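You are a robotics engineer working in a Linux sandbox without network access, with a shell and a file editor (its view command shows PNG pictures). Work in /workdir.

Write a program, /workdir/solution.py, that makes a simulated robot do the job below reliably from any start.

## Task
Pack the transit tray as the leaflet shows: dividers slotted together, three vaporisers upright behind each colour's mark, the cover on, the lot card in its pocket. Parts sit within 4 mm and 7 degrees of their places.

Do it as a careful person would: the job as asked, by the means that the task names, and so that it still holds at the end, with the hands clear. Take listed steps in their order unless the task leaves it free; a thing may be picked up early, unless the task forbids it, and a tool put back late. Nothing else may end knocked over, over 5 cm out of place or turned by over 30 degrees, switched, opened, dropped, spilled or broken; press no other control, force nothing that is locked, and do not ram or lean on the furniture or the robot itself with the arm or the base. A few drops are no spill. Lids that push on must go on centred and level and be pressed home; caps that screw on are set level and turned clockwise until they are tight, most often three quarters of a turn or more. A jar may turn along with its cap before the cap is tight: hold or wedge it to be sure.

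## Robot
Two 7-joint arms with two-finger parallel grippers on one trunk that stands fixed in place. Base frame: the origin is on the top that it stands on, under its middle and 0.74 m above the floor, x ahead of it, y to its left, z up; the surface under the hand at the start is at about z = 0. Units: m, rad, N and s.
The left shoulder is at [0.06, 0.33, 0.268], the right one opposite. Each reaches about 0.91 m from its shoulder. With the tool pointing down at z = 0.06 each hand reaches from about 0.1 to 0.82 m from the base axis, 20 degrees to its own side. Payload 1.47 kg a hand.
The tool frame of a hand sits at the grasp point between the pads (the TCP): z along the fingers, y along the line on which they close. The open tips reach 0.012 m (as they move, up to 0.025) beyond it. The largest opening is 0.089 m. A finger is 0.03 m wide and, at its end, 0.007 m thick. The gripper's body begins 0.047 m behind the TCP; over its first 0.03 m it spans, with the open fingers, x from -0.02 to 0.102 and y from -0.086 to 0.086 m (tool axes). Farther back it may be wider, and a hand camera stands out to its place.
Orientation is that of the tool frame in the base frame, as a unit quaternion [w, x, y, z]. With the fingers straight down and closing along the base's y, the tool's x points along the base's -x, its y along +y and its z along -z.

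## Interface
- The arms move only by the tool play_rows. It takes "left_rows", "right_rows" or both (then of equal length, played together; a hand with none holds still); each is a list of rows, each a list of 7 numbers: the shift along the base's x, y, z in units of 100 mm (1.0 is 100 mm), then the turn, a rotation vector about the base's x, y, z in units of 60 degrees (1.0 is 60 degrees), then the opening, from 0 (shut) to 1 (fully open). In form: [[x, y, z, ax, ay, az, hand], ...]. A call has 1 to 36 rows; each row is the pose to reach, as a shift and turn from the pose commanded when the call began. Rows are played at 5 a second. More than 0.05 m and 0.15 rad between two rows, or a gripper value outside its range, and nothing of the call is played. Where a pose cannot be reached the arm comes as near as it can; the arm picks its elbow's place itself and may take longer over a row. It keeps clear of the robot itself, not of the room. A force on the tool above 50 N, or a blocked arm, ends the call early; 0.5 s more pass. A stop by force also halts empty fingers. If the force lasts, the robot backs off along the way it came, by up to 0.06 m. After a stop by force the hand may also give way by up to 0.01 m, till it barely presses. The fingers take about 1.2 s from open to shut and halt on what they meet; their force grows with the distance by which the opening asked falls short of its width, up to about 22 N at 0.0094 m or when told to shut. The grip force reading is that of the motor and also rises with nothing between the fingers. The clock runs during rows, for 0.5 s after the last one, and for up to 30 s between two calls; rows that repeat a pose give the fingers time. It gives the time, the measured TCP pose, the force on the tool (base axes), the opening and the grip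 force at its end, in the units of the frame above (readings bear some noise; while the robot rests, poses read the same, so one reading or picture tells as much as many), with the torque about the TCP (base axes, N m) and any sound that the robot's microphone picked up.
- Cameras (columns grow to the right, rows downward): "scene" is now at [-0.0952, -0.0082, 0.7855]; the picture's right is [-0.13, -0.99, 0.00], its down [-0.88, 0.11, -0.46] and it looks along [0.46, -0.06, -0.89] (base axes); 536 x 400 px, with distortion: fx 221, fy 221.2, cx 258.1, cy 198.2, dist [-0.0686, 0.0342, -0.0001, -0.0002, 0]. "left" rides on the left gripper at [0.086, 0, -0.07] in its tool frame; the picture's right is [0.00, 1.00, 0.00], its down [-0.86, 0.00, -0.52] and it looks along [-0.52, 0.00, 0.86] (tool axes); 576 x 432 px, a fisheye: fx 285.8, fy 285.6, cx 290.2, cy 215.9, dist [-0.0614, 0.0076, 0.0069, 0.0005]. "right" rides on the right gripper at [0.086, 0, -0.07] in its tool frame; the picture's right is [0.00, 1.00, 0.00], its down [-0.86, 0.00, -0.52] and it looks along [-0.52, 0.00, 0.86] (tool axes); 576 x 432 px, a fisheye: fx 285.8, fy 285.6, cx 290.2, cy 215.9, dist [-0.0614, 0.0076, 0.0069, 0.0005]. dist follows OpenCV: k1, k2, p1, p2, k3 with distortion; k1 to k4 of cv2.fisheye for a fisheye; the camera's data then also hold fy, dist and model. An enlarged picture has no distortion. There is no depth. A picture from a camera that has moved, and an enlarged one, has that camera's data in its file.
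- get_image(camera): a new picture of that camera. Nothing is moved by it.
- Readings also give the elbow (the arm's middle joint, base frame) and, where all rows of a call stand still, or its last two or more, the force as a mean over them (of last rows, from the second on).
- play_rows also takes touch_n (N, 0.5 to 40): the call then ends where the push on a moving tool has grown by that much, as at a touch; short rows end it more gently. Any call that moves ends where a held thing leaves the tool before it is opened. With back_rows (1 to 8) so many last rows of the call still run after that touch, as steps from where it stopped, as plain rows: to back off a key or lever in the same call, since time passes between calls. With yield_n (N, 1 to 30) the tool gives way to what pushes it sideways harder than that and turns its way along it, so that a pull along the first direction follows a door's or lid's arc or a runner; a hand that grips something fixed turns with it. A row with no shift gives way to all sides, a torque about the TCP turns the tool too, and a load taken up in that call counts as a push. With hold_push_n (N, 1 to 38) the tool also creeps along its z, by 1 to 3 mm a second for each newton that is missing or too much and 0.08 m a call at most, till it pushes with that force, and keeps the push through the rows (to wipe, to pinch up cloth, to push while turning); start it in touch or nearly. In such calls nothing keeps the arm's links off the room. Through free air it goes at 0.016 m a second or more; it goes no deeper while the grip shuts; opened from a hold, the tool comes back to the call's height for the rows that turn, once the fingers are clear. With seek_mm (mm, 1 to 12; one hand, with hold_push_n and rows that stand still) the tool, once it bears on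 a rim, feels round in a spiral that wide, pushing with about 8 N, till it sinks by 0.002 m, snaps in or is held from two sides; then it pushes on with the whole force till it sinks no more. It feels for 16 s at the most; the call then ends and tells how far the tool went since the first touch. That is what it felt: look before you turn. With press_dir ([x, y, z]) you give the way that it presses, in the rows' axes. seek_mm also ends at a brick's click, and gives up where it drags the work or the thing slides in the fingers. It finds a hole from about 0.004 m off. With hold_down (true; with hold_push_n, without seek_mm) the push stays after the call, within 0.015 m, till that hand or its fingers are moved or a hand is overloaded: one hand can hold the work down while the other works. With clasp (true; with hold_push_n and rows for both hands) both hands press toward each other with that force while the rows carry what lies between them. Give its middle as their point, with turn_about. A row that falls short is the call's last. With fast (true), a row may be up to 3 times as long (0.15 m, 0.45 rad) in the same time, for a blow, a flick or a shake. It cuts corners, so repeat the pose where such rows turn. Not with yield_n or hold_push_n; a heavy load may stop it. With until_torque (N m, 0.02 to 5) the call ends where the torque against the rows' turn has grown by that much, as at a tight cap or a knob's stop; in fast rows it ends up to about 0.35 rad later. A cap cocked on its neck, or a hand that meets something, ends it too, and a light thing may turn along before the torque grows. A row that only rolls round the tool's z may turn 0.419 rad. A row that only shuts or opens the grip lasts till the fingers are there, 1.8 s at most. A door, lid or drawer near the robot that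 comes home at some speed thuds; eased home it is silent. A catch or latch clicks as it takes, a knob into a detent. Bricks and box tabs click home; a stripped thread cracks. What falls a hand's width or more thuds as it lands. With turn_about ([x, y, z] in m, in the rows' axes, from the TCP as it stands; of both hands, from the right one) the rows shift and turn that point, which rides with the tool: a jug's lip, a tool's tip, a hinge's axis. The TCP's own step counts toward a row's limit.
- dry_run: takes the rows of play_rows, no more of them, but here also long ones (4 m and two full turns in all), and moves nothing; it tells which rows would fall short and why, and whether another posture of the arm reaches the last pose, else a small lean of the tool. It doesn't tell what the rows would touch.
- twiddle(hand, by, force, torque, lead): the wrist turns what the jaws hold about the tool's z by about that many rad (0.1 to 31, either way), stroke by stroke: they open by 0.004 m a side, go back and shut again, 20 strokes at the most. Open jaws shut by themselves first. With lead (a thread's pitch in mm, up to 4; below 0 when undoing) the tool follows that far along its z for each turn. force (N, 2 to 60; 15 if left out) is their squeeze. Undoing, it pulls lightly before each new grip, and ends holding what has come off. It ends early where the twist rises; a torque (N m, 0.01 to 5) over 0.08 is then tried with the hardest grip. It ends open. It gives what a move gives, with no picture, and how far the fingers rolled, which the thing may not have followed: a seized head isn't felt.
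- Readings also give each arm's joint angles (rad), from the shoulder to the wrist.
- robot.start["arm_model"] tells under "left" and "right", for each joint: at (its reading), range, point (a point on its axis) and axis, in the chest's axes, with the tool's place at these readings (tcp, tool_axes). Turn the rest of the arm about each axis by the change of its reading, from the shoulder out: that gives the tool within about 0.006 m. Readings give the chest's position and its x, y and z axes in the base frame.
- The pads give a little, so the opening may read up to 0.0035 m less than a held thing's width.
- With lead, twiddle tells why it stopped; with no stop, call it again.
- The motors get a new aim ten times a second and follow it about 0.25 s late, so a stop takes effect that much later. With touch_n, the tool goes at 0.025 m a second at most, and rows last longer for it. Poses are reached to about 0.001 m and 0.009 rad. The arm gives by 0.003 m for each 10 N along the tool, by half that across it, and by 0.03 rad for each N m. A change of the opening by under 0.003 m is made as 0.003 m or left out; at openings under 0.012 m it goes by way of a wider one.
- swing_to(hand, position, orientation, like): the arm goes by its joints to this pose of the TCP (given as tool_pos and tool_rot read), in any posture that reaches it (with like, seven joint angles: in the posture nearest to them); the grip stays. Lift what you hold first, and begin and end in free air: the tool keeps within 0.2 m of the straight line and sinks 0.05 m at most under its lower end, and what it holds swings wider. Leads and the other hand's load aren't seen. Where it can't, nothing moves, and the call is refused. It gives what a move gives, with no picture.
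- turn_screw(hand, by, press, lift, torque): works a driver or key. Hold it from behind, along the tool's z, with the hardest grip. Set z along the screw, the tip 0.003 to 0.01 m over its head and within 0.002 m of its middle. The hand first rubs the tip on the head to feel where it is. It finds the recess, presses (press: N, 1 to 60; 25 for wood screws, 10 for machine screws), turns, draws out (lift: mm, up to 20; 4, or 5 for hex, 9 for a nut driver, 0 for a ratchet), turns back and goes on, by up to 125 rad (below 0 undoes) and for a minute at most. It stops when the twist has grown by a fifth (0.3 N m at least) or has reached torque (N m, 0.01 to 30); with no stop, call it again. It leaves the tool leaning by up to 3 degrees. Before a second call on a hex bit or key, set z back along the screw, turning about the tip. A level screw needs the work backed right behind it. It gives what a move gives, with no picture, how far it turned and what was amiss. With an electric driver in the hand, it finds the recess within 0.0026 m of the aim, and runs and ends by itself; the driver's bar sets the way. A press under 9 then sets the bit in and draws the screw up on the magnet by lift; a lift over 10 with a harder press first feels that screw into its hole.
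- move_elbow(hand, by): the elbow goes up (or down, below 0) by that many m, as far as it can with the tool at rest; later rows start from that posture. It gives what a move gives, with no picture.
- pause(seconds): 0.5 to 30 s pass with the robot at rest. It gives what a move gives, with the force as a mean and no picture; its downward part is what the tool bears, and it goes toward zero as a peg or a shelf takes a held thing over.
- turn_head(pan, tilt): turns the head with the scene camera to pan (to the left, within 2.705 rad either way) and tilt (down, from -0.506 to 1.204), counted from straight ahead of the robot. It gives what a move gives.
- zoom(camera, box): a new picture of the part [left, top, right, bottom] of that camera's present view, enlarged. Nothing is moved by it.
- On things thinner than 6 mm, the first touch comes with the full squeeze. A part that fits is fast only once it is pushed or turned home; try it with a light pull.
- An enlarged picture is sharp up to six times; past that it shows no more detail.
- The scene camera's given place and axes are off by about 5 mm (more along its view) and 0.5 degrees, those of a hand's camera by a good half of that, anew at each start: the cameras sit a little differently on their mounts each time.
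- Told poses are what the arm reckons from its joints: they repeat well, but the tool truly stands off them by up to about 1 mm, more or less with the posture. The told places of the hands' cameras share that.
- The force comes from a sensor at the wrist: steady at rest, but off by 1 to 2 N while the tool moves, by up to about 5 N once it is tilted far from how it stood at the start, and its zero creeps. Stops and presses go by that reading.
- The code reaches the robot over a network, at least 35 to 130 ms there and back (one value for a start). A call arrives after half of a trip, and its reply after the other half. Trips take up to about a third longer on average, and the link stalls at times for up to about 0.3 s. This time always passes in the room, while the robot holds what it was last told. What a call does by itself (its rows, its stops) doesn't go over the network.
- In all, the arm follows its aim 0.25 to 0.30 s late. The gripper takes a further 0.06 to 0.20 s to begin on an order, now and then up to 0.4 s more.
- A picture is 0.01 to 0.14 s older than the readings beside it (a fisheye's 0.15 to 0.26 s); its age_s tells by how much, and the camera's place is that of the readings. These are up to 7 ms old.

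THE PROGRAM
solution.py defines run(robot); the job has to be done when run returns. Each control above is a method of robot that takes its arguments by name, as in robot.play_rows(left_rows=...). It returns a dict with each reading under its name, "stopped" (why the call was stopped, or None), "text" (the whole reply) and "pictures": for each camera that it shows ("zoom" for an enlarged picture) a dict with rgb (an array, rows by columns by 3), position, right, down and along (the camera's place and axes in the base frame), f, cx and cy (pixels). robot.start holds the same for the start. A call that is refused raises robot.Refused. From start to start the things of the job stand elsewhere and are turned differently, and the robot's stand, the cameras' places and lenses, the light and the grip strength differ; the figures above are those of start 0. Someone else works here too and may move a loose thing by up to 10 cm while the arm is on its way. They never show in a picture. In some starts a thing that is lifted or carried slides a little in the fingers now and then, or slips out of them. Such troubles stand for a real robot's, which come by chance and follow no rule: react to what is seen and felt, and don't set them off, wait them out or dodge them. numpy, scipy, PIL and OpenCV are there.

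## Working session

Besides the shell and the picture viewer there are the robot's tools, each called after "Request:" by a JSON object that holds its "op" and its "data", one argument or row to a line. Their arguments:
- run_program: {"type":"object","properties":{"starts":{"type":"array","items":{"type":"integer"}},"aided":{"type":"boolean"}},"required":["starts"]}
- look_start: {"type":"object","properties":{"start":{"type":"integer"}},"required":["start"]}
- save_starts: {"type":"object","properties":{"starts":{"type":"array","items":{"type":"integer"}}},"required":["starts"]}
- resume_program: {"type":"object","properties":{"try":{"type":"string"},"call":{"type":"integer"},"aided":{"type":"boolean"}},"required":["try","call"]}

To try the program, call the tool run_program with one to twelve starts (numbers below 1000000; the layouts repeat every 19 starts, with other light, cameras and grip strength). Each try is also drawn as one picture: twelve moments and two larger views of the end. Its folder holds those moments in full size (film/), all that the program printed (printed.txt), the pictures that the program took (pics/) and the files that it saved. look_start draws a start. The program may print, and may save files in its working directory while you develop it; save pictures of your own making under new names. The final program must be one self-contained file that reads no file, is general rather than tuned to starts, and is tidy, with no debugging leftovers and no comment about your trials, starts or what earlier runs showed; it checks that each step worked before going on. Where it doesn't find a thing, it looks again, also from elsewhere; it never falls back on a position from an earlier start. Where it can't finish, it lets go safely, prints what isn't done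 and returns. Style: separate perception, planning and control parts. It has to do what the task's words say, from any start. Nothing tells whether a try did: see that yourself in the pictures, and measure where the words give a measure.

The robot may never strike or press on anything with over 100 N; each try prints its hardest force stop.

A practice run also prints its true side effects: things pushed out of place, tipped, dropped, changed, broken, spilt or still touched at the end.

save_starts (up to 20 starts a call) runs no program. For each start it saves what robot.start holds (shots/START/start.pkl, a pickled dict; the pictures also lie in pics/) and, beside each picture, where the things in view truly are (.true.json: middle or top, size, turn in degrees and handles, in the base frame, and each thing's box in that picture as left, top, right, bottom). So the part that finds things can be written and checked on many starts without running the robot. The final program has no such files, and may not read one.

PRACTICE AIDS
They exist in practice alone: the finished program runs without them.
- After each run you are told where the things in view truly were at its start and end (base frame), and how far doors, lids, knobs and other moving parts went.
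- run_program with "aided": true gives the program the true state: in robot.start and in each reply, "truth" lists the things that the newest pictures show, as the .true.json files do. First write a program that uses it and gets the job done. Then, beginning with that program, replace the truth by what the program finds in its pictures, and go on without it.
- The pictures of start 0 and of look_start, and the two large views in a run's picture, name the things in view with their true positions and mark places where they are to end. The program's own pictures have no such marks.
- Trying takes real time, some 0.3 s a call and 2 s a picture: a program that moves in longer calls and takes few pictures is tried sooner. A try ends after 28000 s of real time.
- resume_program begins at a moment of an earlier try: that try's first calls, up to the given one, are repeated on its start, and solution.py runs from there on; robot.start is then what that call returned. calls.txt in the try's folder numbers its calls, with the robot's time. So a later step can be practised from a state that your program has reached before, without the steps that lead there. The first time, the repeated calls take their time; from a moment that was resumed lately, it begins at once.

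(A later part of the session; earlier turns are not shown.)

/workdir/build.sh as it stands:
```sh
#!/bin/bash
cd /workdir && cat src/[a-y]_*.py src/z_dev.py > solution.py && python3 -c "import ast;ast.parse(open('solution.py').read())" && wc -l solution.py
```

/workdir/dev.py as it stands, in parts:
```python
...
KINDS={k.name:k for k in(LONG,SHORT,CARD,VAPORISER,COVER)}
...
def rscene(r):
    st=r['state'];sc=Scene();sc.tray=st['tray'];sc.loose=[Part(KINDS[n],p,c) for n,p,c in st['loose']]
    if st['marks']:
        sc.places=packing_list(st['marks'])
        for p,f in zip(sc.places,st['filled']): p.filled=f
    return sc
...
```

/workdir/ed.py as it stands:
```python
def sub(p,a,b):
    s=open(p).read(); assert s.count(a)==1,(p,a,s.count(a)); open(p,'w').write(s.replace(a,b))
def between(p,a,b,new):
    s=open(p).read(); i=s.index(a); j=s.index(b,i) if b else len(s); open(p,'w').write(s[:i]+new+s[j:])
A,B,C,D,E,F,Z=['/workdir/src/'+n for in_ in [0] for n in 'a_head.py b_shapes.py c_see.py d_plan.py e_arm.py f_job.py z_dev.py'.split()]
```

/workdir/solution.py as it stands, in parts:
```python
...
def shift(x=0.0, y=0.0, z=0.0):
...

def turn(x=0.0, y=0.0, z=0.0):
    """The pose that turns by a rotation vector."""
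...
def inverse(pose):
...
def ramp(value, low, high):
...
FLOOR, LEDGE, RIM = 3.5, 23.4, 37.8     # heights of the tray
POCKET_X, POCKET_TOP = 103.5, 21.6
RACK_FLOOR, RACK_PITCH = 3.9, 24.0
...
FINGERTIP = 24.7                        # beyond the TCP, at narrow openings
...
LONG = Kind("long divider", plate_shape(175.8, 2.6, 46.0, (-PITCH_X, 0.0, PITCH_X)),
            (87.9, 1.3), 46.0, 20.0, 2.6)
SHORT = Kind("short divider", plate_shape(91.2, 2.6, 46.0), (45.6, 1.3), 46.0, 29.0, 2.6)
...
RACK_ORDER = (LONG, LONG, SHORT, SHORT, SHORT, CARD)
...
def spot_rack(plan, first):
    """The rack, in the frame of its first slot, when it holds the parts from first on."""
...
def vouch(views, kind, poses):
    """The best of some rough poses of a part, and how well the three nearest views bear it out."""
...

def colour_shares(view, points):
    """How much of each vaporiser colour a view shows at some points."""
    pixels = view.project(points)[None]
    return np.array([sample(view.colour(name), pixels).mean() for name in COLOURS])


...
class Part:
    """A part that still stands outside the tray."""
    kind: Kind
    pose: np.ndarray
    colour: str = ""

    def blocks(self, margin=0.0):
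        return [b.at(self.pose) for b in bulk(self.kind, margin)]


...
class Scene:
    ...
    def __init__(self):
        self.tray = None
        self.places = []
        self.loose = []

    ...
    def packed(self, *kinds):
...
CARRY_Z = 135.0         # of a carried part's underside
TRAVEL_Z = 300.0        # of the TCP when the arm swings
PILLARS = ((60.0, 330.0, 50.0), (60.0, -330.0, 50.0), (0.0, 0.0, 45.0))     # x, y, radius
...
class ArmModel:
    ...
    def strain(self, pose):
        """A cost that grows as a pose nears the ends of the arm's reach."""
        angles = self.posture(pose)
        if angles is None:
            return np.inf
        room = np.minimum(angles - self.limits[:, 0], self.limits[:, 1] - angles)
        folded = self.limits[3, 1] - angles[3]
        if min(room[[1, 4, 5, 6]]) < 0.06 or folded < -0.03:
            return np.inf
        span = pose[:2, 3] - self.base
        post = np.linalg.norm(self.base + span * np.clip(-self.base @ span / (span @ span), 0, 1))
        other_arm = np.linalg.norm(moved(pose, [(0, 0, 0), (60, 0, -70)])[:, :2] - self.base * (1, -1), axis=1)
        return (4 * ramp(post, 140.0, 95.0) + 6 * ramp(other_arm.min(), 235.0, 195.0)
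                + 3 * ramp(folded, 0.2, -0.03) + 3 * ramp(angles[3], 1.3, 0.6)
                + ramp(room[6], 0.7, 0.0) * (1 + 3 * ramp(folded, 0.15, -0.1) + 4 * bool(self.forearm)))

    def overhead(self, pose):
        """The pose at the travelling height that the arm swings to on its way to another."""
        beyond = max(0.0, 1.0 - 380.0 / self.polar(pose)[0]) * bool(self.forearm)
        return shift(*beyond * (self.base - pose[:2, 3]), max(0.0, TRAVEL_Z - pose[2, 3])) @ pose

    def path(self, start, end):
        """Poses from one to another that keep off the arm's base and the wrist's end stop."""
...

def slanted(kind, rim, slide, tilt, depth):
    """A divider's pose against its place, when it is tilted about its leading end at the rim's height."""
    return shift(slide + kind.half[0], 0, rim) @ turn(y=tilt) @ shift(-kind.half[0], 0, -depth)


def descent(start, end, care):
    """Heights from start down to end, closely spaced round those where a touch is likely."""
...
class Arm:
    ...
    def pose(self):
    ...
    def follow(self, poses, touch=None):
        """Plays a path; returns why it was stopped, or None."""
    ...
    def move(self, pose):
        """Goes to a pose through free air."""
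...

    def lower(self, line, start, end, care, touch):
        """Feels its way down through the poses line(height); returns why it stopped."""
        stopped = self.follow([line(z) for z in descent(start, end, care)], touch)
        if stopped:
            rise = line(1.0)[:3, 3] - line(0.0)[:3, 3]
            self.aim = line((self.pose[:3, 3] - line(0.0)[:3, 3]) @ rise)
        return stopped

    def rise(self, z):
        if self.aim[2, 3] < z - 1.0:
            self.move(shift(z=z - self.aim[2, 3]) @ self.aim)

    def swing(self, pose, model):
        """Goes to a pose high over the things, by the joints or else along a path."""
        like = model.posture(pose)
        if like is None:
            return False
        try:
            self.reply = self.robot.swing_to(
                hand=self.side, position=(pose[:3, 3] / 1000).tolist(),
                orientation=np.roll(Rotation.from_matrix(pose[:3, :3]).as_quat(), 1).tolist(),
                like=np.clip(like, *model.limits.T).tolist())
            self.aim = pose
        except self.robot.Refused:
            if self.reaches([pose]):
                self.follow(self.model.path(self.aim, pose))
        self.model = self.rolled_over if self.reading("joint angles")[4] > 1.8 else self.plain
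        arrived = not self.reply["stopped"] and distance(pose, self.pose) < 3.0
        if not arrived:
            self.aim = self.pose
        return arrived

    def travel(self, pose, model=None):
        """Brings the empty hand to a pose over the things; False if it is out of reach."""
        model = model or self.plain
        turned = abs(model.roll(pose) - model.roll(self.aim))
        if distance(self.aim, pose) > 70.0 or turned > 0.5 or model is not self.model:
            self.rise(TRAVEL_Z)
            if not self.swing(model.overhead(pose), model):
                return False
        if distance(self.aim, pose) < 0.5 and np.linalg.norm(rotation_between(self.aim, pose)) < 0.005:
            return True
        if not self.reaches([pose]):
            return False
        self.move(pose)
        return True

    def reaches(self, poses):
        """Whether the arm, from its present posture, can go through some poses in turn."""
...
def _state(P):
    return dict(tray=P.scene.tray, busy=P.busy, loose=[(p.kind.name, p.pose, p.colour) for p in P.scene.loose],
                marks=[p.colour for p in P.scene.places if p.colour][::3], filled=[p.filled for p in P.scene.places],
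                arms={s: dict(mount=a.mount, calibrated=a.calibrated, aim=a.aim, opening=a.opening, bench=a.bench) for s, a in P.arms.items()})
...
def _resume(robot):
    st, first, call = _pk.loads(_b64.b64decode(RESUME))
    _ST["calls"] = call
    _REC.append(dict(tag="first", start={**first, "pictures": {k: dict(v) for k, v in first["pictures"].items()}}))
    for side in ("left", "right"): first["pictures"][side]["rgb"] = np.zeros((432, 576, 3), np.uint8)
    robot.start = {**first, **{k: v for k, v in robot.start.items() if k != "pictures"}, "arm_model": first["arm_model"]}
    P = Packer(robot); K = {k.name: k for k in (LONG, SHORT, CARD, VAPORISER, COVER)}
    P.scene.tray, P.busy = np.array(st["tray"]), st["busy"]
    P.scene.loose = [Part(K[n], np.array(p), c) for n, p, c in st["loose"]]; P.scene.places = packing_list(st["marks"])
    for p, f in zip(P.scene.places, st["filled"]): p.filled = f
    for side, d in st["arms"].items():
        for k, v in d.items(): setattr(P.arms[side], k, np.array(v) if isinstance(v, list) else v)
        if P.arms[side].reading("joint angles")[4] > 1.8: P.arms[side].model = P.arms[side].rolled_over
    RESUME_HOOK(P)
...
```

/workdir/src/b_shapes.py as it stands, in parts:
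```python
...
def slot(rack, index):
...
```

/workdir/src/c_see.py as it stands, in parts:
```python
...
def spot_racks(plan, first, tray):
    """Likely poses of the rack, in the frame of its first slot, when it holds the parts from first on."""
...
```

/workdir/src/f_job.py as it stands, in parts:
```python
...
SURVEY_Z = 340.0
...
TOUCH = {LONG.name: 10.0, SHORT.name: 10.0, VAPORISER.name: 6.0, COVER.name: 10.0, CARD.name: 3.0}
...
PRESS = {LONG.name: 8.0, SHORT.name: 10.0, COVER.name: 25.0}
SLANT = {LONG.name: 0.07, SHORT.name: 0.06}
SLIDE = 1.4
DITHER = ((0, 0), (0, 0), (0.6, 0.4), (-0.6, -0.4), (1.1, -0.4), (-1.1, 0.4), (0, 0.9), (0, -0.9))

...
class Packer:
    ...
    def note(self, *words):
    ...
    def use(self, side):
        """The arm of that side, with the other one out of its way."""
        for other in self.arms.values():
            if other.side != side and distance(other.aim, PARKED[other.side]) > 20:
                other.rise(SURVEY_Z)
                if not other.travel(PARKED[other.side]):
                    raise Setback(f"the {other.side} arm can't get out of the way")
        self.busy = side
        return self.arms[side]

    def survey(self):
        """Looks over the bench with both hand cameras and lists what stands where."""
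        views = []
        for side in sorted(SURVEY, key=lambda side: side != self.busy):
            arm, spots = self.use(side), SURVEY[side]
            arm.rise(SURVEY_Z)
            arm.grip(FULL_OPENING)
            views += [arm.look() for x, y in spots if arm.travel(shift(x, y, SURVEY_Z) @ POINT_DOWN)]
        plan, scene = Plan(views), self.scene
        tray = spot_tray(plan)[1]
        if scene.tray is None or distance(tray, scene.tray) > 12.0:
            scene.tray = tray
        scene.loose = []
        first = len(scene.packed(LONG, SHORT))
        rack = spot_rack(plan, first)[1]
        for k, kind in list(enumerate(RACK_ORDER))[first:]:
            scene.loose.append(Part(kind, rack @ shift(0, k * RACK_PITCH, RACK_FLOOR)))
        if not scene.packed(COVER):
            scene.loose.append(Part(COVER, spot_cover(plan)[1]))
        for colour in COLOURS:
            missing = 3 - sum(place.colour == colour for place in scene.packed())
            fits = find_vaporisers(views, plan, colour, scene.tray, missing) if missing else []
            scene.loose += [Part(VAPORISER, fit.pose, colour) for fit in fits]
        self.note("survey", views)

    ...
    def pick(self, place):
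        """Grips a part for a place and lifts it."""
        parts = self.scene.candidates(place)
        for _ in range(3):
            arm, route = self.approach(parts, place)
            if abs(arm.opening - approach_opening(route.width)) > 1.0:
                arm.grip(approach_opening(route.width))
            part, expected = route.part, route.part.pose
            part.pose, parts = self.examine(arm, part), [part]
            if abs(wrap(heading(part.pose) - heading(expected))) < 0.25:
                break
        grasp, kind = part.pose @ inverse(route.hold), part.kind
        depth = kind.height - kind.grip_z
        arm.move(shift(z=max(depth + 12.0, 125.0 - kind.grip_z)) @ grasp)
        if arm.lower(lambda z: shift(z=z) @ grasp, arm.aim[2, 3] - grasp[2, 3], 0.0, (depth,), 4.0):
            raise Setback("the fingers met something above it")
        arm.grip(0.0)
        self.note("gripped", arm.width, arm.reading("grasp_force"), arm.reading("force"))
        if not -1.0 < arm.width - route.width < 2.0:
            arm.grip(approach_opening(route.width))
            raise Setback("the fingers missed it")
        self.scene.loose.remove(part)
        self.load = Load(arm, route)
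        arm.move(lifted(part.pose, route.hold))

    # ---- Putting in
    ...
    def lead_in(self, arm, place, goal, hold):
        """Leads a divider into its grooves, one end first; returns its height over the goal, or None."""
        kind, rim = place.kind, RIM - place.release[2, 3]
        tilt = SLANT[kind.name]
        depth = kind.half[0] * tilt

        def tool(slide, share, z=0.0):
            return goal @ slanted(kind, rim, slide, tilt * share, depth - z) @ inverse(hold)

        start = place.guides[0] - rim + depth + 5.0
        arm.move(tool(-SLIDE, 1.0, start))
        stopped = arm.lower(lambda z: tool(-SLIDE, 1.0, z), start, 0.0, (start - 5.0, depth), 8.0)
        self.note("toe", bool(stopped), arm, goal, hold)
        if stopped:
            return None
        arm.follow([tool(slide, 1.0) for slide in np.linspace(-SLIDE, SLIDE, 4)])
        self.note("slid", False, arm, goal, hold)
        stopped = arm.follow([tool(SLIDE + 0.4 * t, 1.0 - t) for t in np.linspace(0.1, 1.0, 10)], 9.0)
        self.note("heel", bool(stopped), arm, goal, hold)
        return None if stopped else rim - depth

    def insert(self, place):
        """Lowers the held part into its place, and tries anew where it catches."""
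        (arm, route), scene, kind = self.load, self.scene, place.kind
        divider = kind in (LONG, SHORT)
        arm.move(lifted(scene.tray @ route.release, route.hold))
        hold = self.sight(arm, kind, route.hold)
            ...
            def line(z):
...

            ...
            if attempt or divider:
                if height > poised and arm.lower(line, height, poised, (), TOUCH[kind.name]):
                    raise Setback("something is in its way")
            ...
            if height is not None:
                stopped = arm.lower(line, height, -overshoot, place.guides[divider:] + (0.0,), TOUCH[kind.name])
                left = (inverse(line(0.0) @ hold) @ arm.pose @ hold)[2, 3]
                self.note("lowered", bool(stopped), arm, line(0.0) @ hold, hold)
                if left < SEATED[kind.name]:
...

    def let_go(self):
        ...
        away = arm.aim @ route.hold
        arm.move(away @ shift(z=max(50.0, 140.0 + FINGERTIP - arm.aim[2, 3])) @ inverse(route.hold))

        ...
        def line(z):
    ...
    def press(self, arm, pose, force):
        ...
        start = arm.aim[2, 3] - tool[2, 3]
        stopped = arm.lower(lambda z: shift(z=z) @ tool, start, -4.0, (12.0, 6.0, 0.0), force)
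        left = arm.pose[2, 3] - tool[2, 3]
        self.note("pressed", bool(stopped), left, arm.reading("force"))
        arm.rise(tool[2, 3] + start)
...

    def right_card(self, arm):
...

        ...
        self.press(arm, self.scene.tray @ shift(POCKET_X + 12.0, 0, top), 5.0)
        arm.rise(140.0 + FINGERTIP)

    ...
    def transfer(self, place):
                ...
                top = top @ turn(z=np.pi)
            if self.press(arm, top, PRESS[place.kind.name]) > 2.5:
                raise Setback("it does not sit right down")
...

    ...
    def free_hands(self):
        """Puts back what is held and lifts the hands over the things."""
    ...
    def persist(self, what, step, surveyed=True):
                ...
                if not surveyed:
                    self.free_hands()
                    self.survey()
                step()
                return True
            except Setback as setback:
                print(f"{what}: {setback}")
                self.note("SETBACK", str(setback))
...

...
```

```bash
cd /workdir && cat > e6.py <<'E'
from ed import *
# ---- rack
sub(C,'''def colour_shares(''','''def find_plates(views, plan, first, tray, known):
    """The rack's pose, and which of its slots from first on hold their part."""
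    def qualities(rack):
        return np.array([vouch(views, kind, [slot(rack, k) @ turn(z=yaw) for yaw in (0.0, -0.04, 0.04)]).quality
                         for k, kind in list(enumerate(RACK_ORDER))[first:]])

    choices = [(rack, qualities(rack), 0.0) for rack in spot_racks(plan, first, tray)]
    if known is not None:
        choices = [choice for choice in choices if choice[1].mean() > 0.55] + [(known, qualities(known), 0.08)]
    rack, quality, _ = max(choices, key=lambda choice: choice[1].mean() + choice[2])
    return rack, first + np.flatnonzero(quality > 0.42)


def colour_shares(''')
sub(D,'''    colour: str = ""

    def blocks(self, margin''','''    colour: str = ""
    slot: int = None            # in the rack

    def blocks(self, margin''')
sub(D,'''        self.tray = None
''','''        self.tray = self.rack = None
''')
sub(F,'''        scene.loose = []
        first = len(scene.packed(LONG, SHORT))
        rack = spot_rack(plan, first)[1]
        for k, kind in list(enumerate(RACK_ORDER))[first:]:
            scene.loose.append(Part(kind, rack @ shift(0, k * RACK_PITCH, RACK_FLOOR)))
''','''        rack, slots = find_plates(views, plan, len(scene.packed(LONG, SHORT)), scene.tray, scene.rack)
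        scene.loose = [Part(RACK_ORDER[k], slot(rack, k), slot=k) for k in slots]
''')
sub(F,'''        self.scene.loose.remove(part)
''','''        self.scene.loose.remove(part)
        if part.slot is not None:
            self.scene.rack = part.pose @ inverse(slot(np.eye(4), part.slot))
''')
# ---- arm
between(E,'    def lower(','    def swing','''    def lower(self, line, start, end, care, touch):
        """Feels its way down through the poses line(height); returns the height that it reaches."""
        stopped = self.follow([line(z) for z in descent(start, end, care)], touch)
        height = (self.pose[:3, 3] - line(0.0)[:3, 3]) @ (line(1.0)[:3, 3] - line(0.0)[:3, 3])
        if stopped:
            self.aim = line(height)
        return height

    def rise(self, z):
        if self.aim[2, 3] < z - 1.0:
            self.move(shift(z=z - self.aim[2, 3]) @ self.aim)

    def retreat(self, z):
        """Lifts the hand clear of the things and then on to a height, as far as the arm allows."""
        self.rise(CLEAR_Z)
        if self.aim[2, 3] < z - 1.0:
            self.follow(self.model.path(self.aim, self.model.overhead(self.aim, z)))

''')
sub(E,"self.rise(TRAVEL_Z)\n            if not self.swing(model.overhead(pose), model)","self.retreat(TRAVEL_Z)\n            if not self.swing(model.overhead(pose, TRAVEL_Z), model)")
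sub(D,'''    def overhead(self, pose):
        """The pose at the travelling height that the arm swings to on its way to another."""''','''    def overhead(self, pose, z):
        """A pose that the arm can take at a height over another, or as nearly over it as it can."""''')
sub(D,"max(0.0, TRAVEL_Z - pose[2, 3])","max(0.0, z - pose[2, 3])")
sub(D,"TRAVEL_Z = 300.0 ","CLEAR_Z = 140.0 + FINGERTIP     # of the TCP when the fingers pass over everything\nTRAVEL_Z = 300.0 ")
sub(D,"+ 3 * ramp(folded, 0.2, -0.03) +","+ 2 * ramp(room[5], 0.3, 0.06) + 3 * ramp(folded, 0.2, -0.03) +")
sub(F,"other.rise(SURVEY_Z)","other.retreat(SURVEY_Z)")
sub(F,"            arm.rise(SURVEY_Z)\n            arm.grip","            arm.retreat(SURVEY_Z)\n            arm.grip")
sub(F,"            arm.rise(SURVEY_Z)\n\n","            arm.retreat(SURVEY_Z)\n\n")
sub(F,"140.0 + FINGERTIP - arm.aim","CLEAR_Z - arm.aim")
sub(F,"arm.rise(140.0 + FINGERTIP)","arm.rise(CLEAR_Z)")
sub(F,"0.0, (depth,), 4.0):","0.0, (depth,), 4.0) > 2.0:")
sub(F,"arm.lower(line, height, poised, (), TOUCH[kind.name]):","arm.lower(line, height, poised, (), TOUCH[kind.name]) > poised + 2:")
sub(F,'''                stopped = arm.lower(line, height, -overshoot, place.guides[divider:] + (0.0,), TOUCH[kind.name])
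                left = (inverse(line(0.0) @ hold) @ arm.pose @ hold)[2, 3]
                self.note("lowered", bool(stopped), arm''','''                left = arm.lower(line, height, -overshoot, place.guides[divider:] + (0.0,), TOUCH[kind.name])
                self.note("lowered", bool(arm.reply["stopped"]), arm''')
sub(F,'''        stopped = arm.lower(lambda z: shift(z=z) @ tool, start, -4.0, (12.0, 6.0, 0.0), force)
        left = arm.pose[2, 3] - tool[2, 3]
        self.note("pressed", bool(stopped), left''','''        left = arm.lower(lambda z: shift(z=z) @ tool, start, -1.5 - 0.3 * force, (12.0, 6.0, 0.0, -6.0), force)
        self.note("pressed", bool(arm.reply["stopped"]), left''')
sub(F,"PRESS[place.kind.name]) > 2.5","PRESS[place.kind.name]) > 3.5")
# ---- lead in
between(F,"        kind, rim = place.kind","    def insert",'''        kind, level = place.kind, GROOVE_TOP - place.release[2, 3]
        tilt = SLANT[kind.name]

        def tool(slide, share, z):
            return goal @ slanted(kind, level, slide, tilt * share, TOE - z) @ inverse(hold)

        touchdown = RIM - GROOVE_TOP + TOE
        start = place.guides[0] - level + TOE + 5.0
        arm.move(tool(-SLIDE, 1.0, start))
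        z = arm.lower(lambda z: tool(-SLIDE, 1.0, z), start, 0.0, (start - 5.0, touchdown, 1.0), 8.0)
        self.note("toe", bool(arm.reply["stopped"]), arm, goal, hold)
        if z > TOE:
            return None
        z = z + 1.0 if arm.reply["stopped"] else 0.0
        arm.follow([tool(slide, 1.0, z) for slide in np.linspace(-SLIDE, SLIDE, 4)])
        self.note("slid", False, arm, goal, hold)
        stopped = arm.follow([tool(SLIDE + 0.4 * t, 1.0 - t, z) for t in np.linspace(0.1, 1.0, 10)], 9.0)
        self.note("heel", bool(stopped), arm, goal, hold)
        return None if stopped else level - TOE + z

''')
sub(F,"SHORT.name: 0.06}\nSLIDE = 1.4","SHORT.name: 0.11}\nSLIDE, TOE = 1.4, 4.0")
sub(B,"POCKET_X, POCKET_TOP =","GROOVE_TOP = 35.0                       # where the grooves' mouths narrow to their width\nPOCKET_X, POCKET_TOP =")
sub(D,'''def slanted(kind, rim, slide, tilt, depth):
    """A divider's pose against its place, when it is tilted about its leading end at the rim's height."""
    return shift(slide + kind.half[0], 0, rim)''','''def slanted(kind, level, slide, tilt, depth):
    """A divider's pose against its place, when it is tilted about a level of its leading end."""
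    return shift(slide + kind.half[0], 0, level)''')
sub(F,"DITHER = ((0, 0), (0, 0), (0.6, 0.4), (-0.6, -0.4), (1.1, -0.4), (-1.1, 0.4), (0, 0.9), (0, -0.9))","DITHER = ((0, 0), (0, 0), (0.8, 0.5), (-0.8, -0.5), (0.8, -0.8), (-0.8, 0.8))")
sub(F,'''        self.free_hands()

    def fill''','''        try:
            self.free_hands()
        except Setback as setback:
            print(setback)

    def fill''')
sub(Z,"dict(tray=P.scene.tray, busy=P.busy, loose=[(p.kind.name, p.pose, p.colour) for","dict(tray=P.scene.tray, rack=P.scene.rack, busy=P.busy, loose=[(p.kind.name, p.pose, p.colour, p.slot) for")
sub(Z,"[Part(K[n], np.array(p), c) for n, p, c in st[\"loose\"]]","[Part(K[n], np.array(p), *c) for n, p, *c in st[\"loose\"]]; P.scene.rack = None if st.get(\"rack\") is None else np.array(st[\"rack\"])")
sub('/workdir/dev.py',"[Part(KINDS[n],p,c) for n,p,c in st['loose']]","[Part(KINDS[n],p,*c) for n,p,*c in st['loose']];sc.rack=st.get('rack')")
E
python3 e6.py && ./build.sh && python3 -m pyflakes solution.py 2>/dev/null | head; sed -n '/def lead_in/,/def let_go/p' src/f_job.py | head -70; python3 t8.py | cut -c1-170
```

```text
1740 solution.py
    def lead_in(self, arm, place, goal, hold):
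        """Leads a divider into its grooves, one end first; returns its height over the goal, or None."""
        kind, level = place.kind, GROOVE_TOP - place.release[2, 3]
        tilt = SLANT[kind.name]

        def tool(slide, share, z):
            return goal @ slanted(kind, level, slide, tilt * share, TOE - z) @ inverse(hold)

        touchdown = RIM - GROOVE_TOP + TOE
        start = place.guides[0] - level + TOE + 5.0
        arm.move(tool(-SLIDE, 1.0, start))
        z = arm.lower(lambda z: tool(-SLIDE, 1.0, z), start, 0.0, (start - 5.0, touchdown, 1.0), 8.0)
        self.note("toe", bool(arm.reply["stopped"]), arm, goal, hold)
        if z > TOE:
            return None
        z = z + 1.0 if arm.reply["stopped"] else 0.0
        arm.follow([tool(slide, 1.0, z) for slide in np.linspace(-SLIDE, SLIDE, 4)])
        self.note("slid", False, arm, goal, hold)
        stopped = arm.follow([tool(SLIDE + 0.4 * t, 1.0 - t, z) for t in np.linspace(0.1, 1.0, 10)], 9.0)
        self.note("heel", bool(stopped), arm, goal, hold)
        return None if stopped else level - TOE + z

    def insert(self, place):
        """Lowers the held part into its place, and tries anew where it catches."""
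        (arm, route), scene, kind = self.load, self.scene, place.kind
        divider = kind in (LONG, SHORT)
        arm.move(lifted(scene.tray @ route.release, route.hold))
        hold = self.sight(arm, kind, route.hold)
        height, poised = CARRY_Z - route.release[2, 3], place.guides[0] + 12.0
        overshoot = 0.0 if kind in (SHORT, CARD) else 2.5
        for attempt, (dx, dy) in enumerate(DITHER):
            def line(z):
                return scene.tray @ route.release @ shift(dx, dy, z) @ inverse(hold)

            arm.move(line(height))
            if attempt or divider:
                if height > poised and arm.lower(line, height, poised, (), TOUCH[kind.name]) > poised + 2:
                    raise Setback("something is in its way")
                height, hold = poised, self.sight(arm, kind, hold)
                arm.move(line(height))
            if divider:
                height = self.lead_in(arm, place, line(0.0) @ hold, hold)
                dx += SLIDE
            if height is not None:
                left = arm.lower(line, height, -overshoot, place.guides[divider:] + (0.0,), TOUCH[kind.name])
                self.note("lowered", bool(arm.reply["stopped"]), arm, line(0.0) @ hold, hold)
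                if left < SEATED[kind.name]:
                    return
            height = poised
            arm.rise(line(height)[2, 3])
        raise Setback("it does not go in")

    def let_go(self):
0 r0.0 r0.0 r0.1 r0.1 r0.1 l2.0p14 l0.0 l0.3 l0.5 l0.3 l0.1 l0.0 l0.1 l0.1 l0.9 | cal [[9, 9, 9, 6], [9, 9, 9, 9]] 5s
1 r0.0 r0.1 r0.1 r0.1 r0.1 l1.7 l0.0 l0.1 l1.0p14 l0.0 l0.0 l0.5 l0.0 l0.0 R1.4 | cal [[9, 9, 9, 6], [9, 8, 9, 9]] 5s
2 r0.0 r0.0 r0.1 r0.2 r0.2 l1.3 l0.0 l0.3 l0.0 l1.0p14 l0.3 l1.2 l0.1 l0.3 l0.2 | cal [[9, 9, 9, 9], [9, 9, 9, 9]] 5s
3 r0.1 r0.1 r0.0 l0.6 l0.2 l3.3p26 r1.5 l2.3 l0.3 l0.3 l0.0 l0.0 l0.0 l0.0 l0.5 | cal [[9, 9, 9, 7], [9, 9, 9, 8]] 10s
4 r0.0 r0.0 r0.1 r0.1 r0.1 l3.0p26 l0.1 l0.1 l0.6 l1.0p14 l0.1 l1.6p14 l0.0 l0.0 R1.4 | cal [[9, 9, 9, 6], [9, 6, 9, 9]] 5s
5 r0.0 r0.0 r0.1 r0.1 r0.2 l1.7 l0.1 l0.1 l0.0 l0.0 l0.1 l0.1 l0.1 l0.1 l0.3 | cal [[9, 9, 9, 9], [9, 9, 9, 9]] 5s
6 R0.8 R0.8 R1.0 R0.9 R0.9 r0.0 r0.0 r0.8 R0.9 r0.1 r1.1p14 R0.9 r0.2 R0.8 R1.1 | cal [[0, 4, 6, 4], [6, 9, 9, 9]] 10s
7 r0.0 r0.0 r0.1 r0.1 r0.1 l1.4 l0.0 l0.3 l1.0p14 l0.1 l0.1 l0.2 l0.2 l0.0 l0.4 | cal [[9, 9, 9, 6], [9, 9, 9, 9]] 6s
8 r0.0 r0.0 r0.2 r0.1 r0.2 r0.4 r0.0 l0.6 l0.1 l0.1 l0.1 l0.1 l0.1 l0.1 l0.6 | cal [[9, 9, 9, 9], [9, 9, 9, 9]] 5s
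9 r0.0 r0.0 r0.1 r0.1 r0.1 l1.4 l0.3 l0.1 r3.4p14 l1.4 l0.1 l0.3 l0.0 r0.5 R0.9 | cal [[9, 9, 9, 6], [9, 6, 9, 9]] 7s
10 r0.0 r0.0 r0.1 r0.1 r0.2 l0.6 l0.1 l0.1 l0.5 l0.0 l0.1 l0.0 l0.0 l0.1 r0.8 | cal [[9, 9, 9, 9], [9, 9, 9, 9]] 6s
11 r0.0 r0.0 r0.1 r0.1 r0.1 l3.5 l0.7 l0.1 l0.1 l0.5 l0.2 l0.0 l0.0 l0.0 R2.9 | cal [[9, 9, 9, 6], [9, 7, 9, 9]] 6s
12 r0.0 r0.0 r0.1 r0.1 r0.1 l2.1p14 l0.0 l0.1 l0.0 l0.1 l0.1 l1.1p14 l0.0 l0.0 l0.3 | cal [[9, 9, 9, 9], [9, 6, 9, 9]] 6s
13 R0.8 R0.8 R0.9 R0.9 R0.9 r0.3 r0.6 r1.6 R0.9 r0.2 r1.2p14 R0.9 r0.7 R0.8 R1.0 | cal [[0, 0, 3, 2], [6, 9, 9, 9]] 11s
14 R0.8 R0.8 R0.9 R1.0 R0.9 R1.0 r0.8 r2.6p26 R0.9 R0.9 R1.4 R0.9 r0.8 R0.9 r0.3 | cal [[0, 0, 3, 0], [6, 9, 9, 9]] 13s
15 R0.8 R0.9 R0.9 R0.9 R1.3 r1.4 r0.0 r1.3 R0.8 r0.5 r1.2p14 R0.9 R0.8 R0.8 R1.6 | cal [[0, 0, 2, 2], [6, 9, 9, 9]] 12s
16 r0.0 r0.0 r0.1 r0.1 r0.1 l2.6p26 l0.1 l0.1 l0.5 l2.1p26 l0.1 l0.6 l0.1 l0.1 l0.2 | cal [[9, 9, 9, 6], [9, 6, 9, 9]] 8s
17 R0.8 R0.8 R0.9 R0.9 R1.0 l1.9 l0.5 r1.1 r2.4p26 r0.1 r1.1p14 r0.7 r0.1 R0.8 r0.8 | cal [[0, 3, 6, 4], [9, 9, 9, 9]] 12s
18 r0.0 r0.0 r0.2 r0.1 r0.2 l1.6p14 l0.1 l0.1 l0.0 l0.0 l0.1 l0.2 l0.0 l0.1 r1.5 | cal [[9, 9, 9, 6], [9, 9, 9, 9]] 6s
```

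```bash
cd /workdir && python3 -c "
from ed import *
sub(F,'if z > TOE:','if z > TOE - 1.0:')" && ./build.sh
```

```text
1740 solution.py
```

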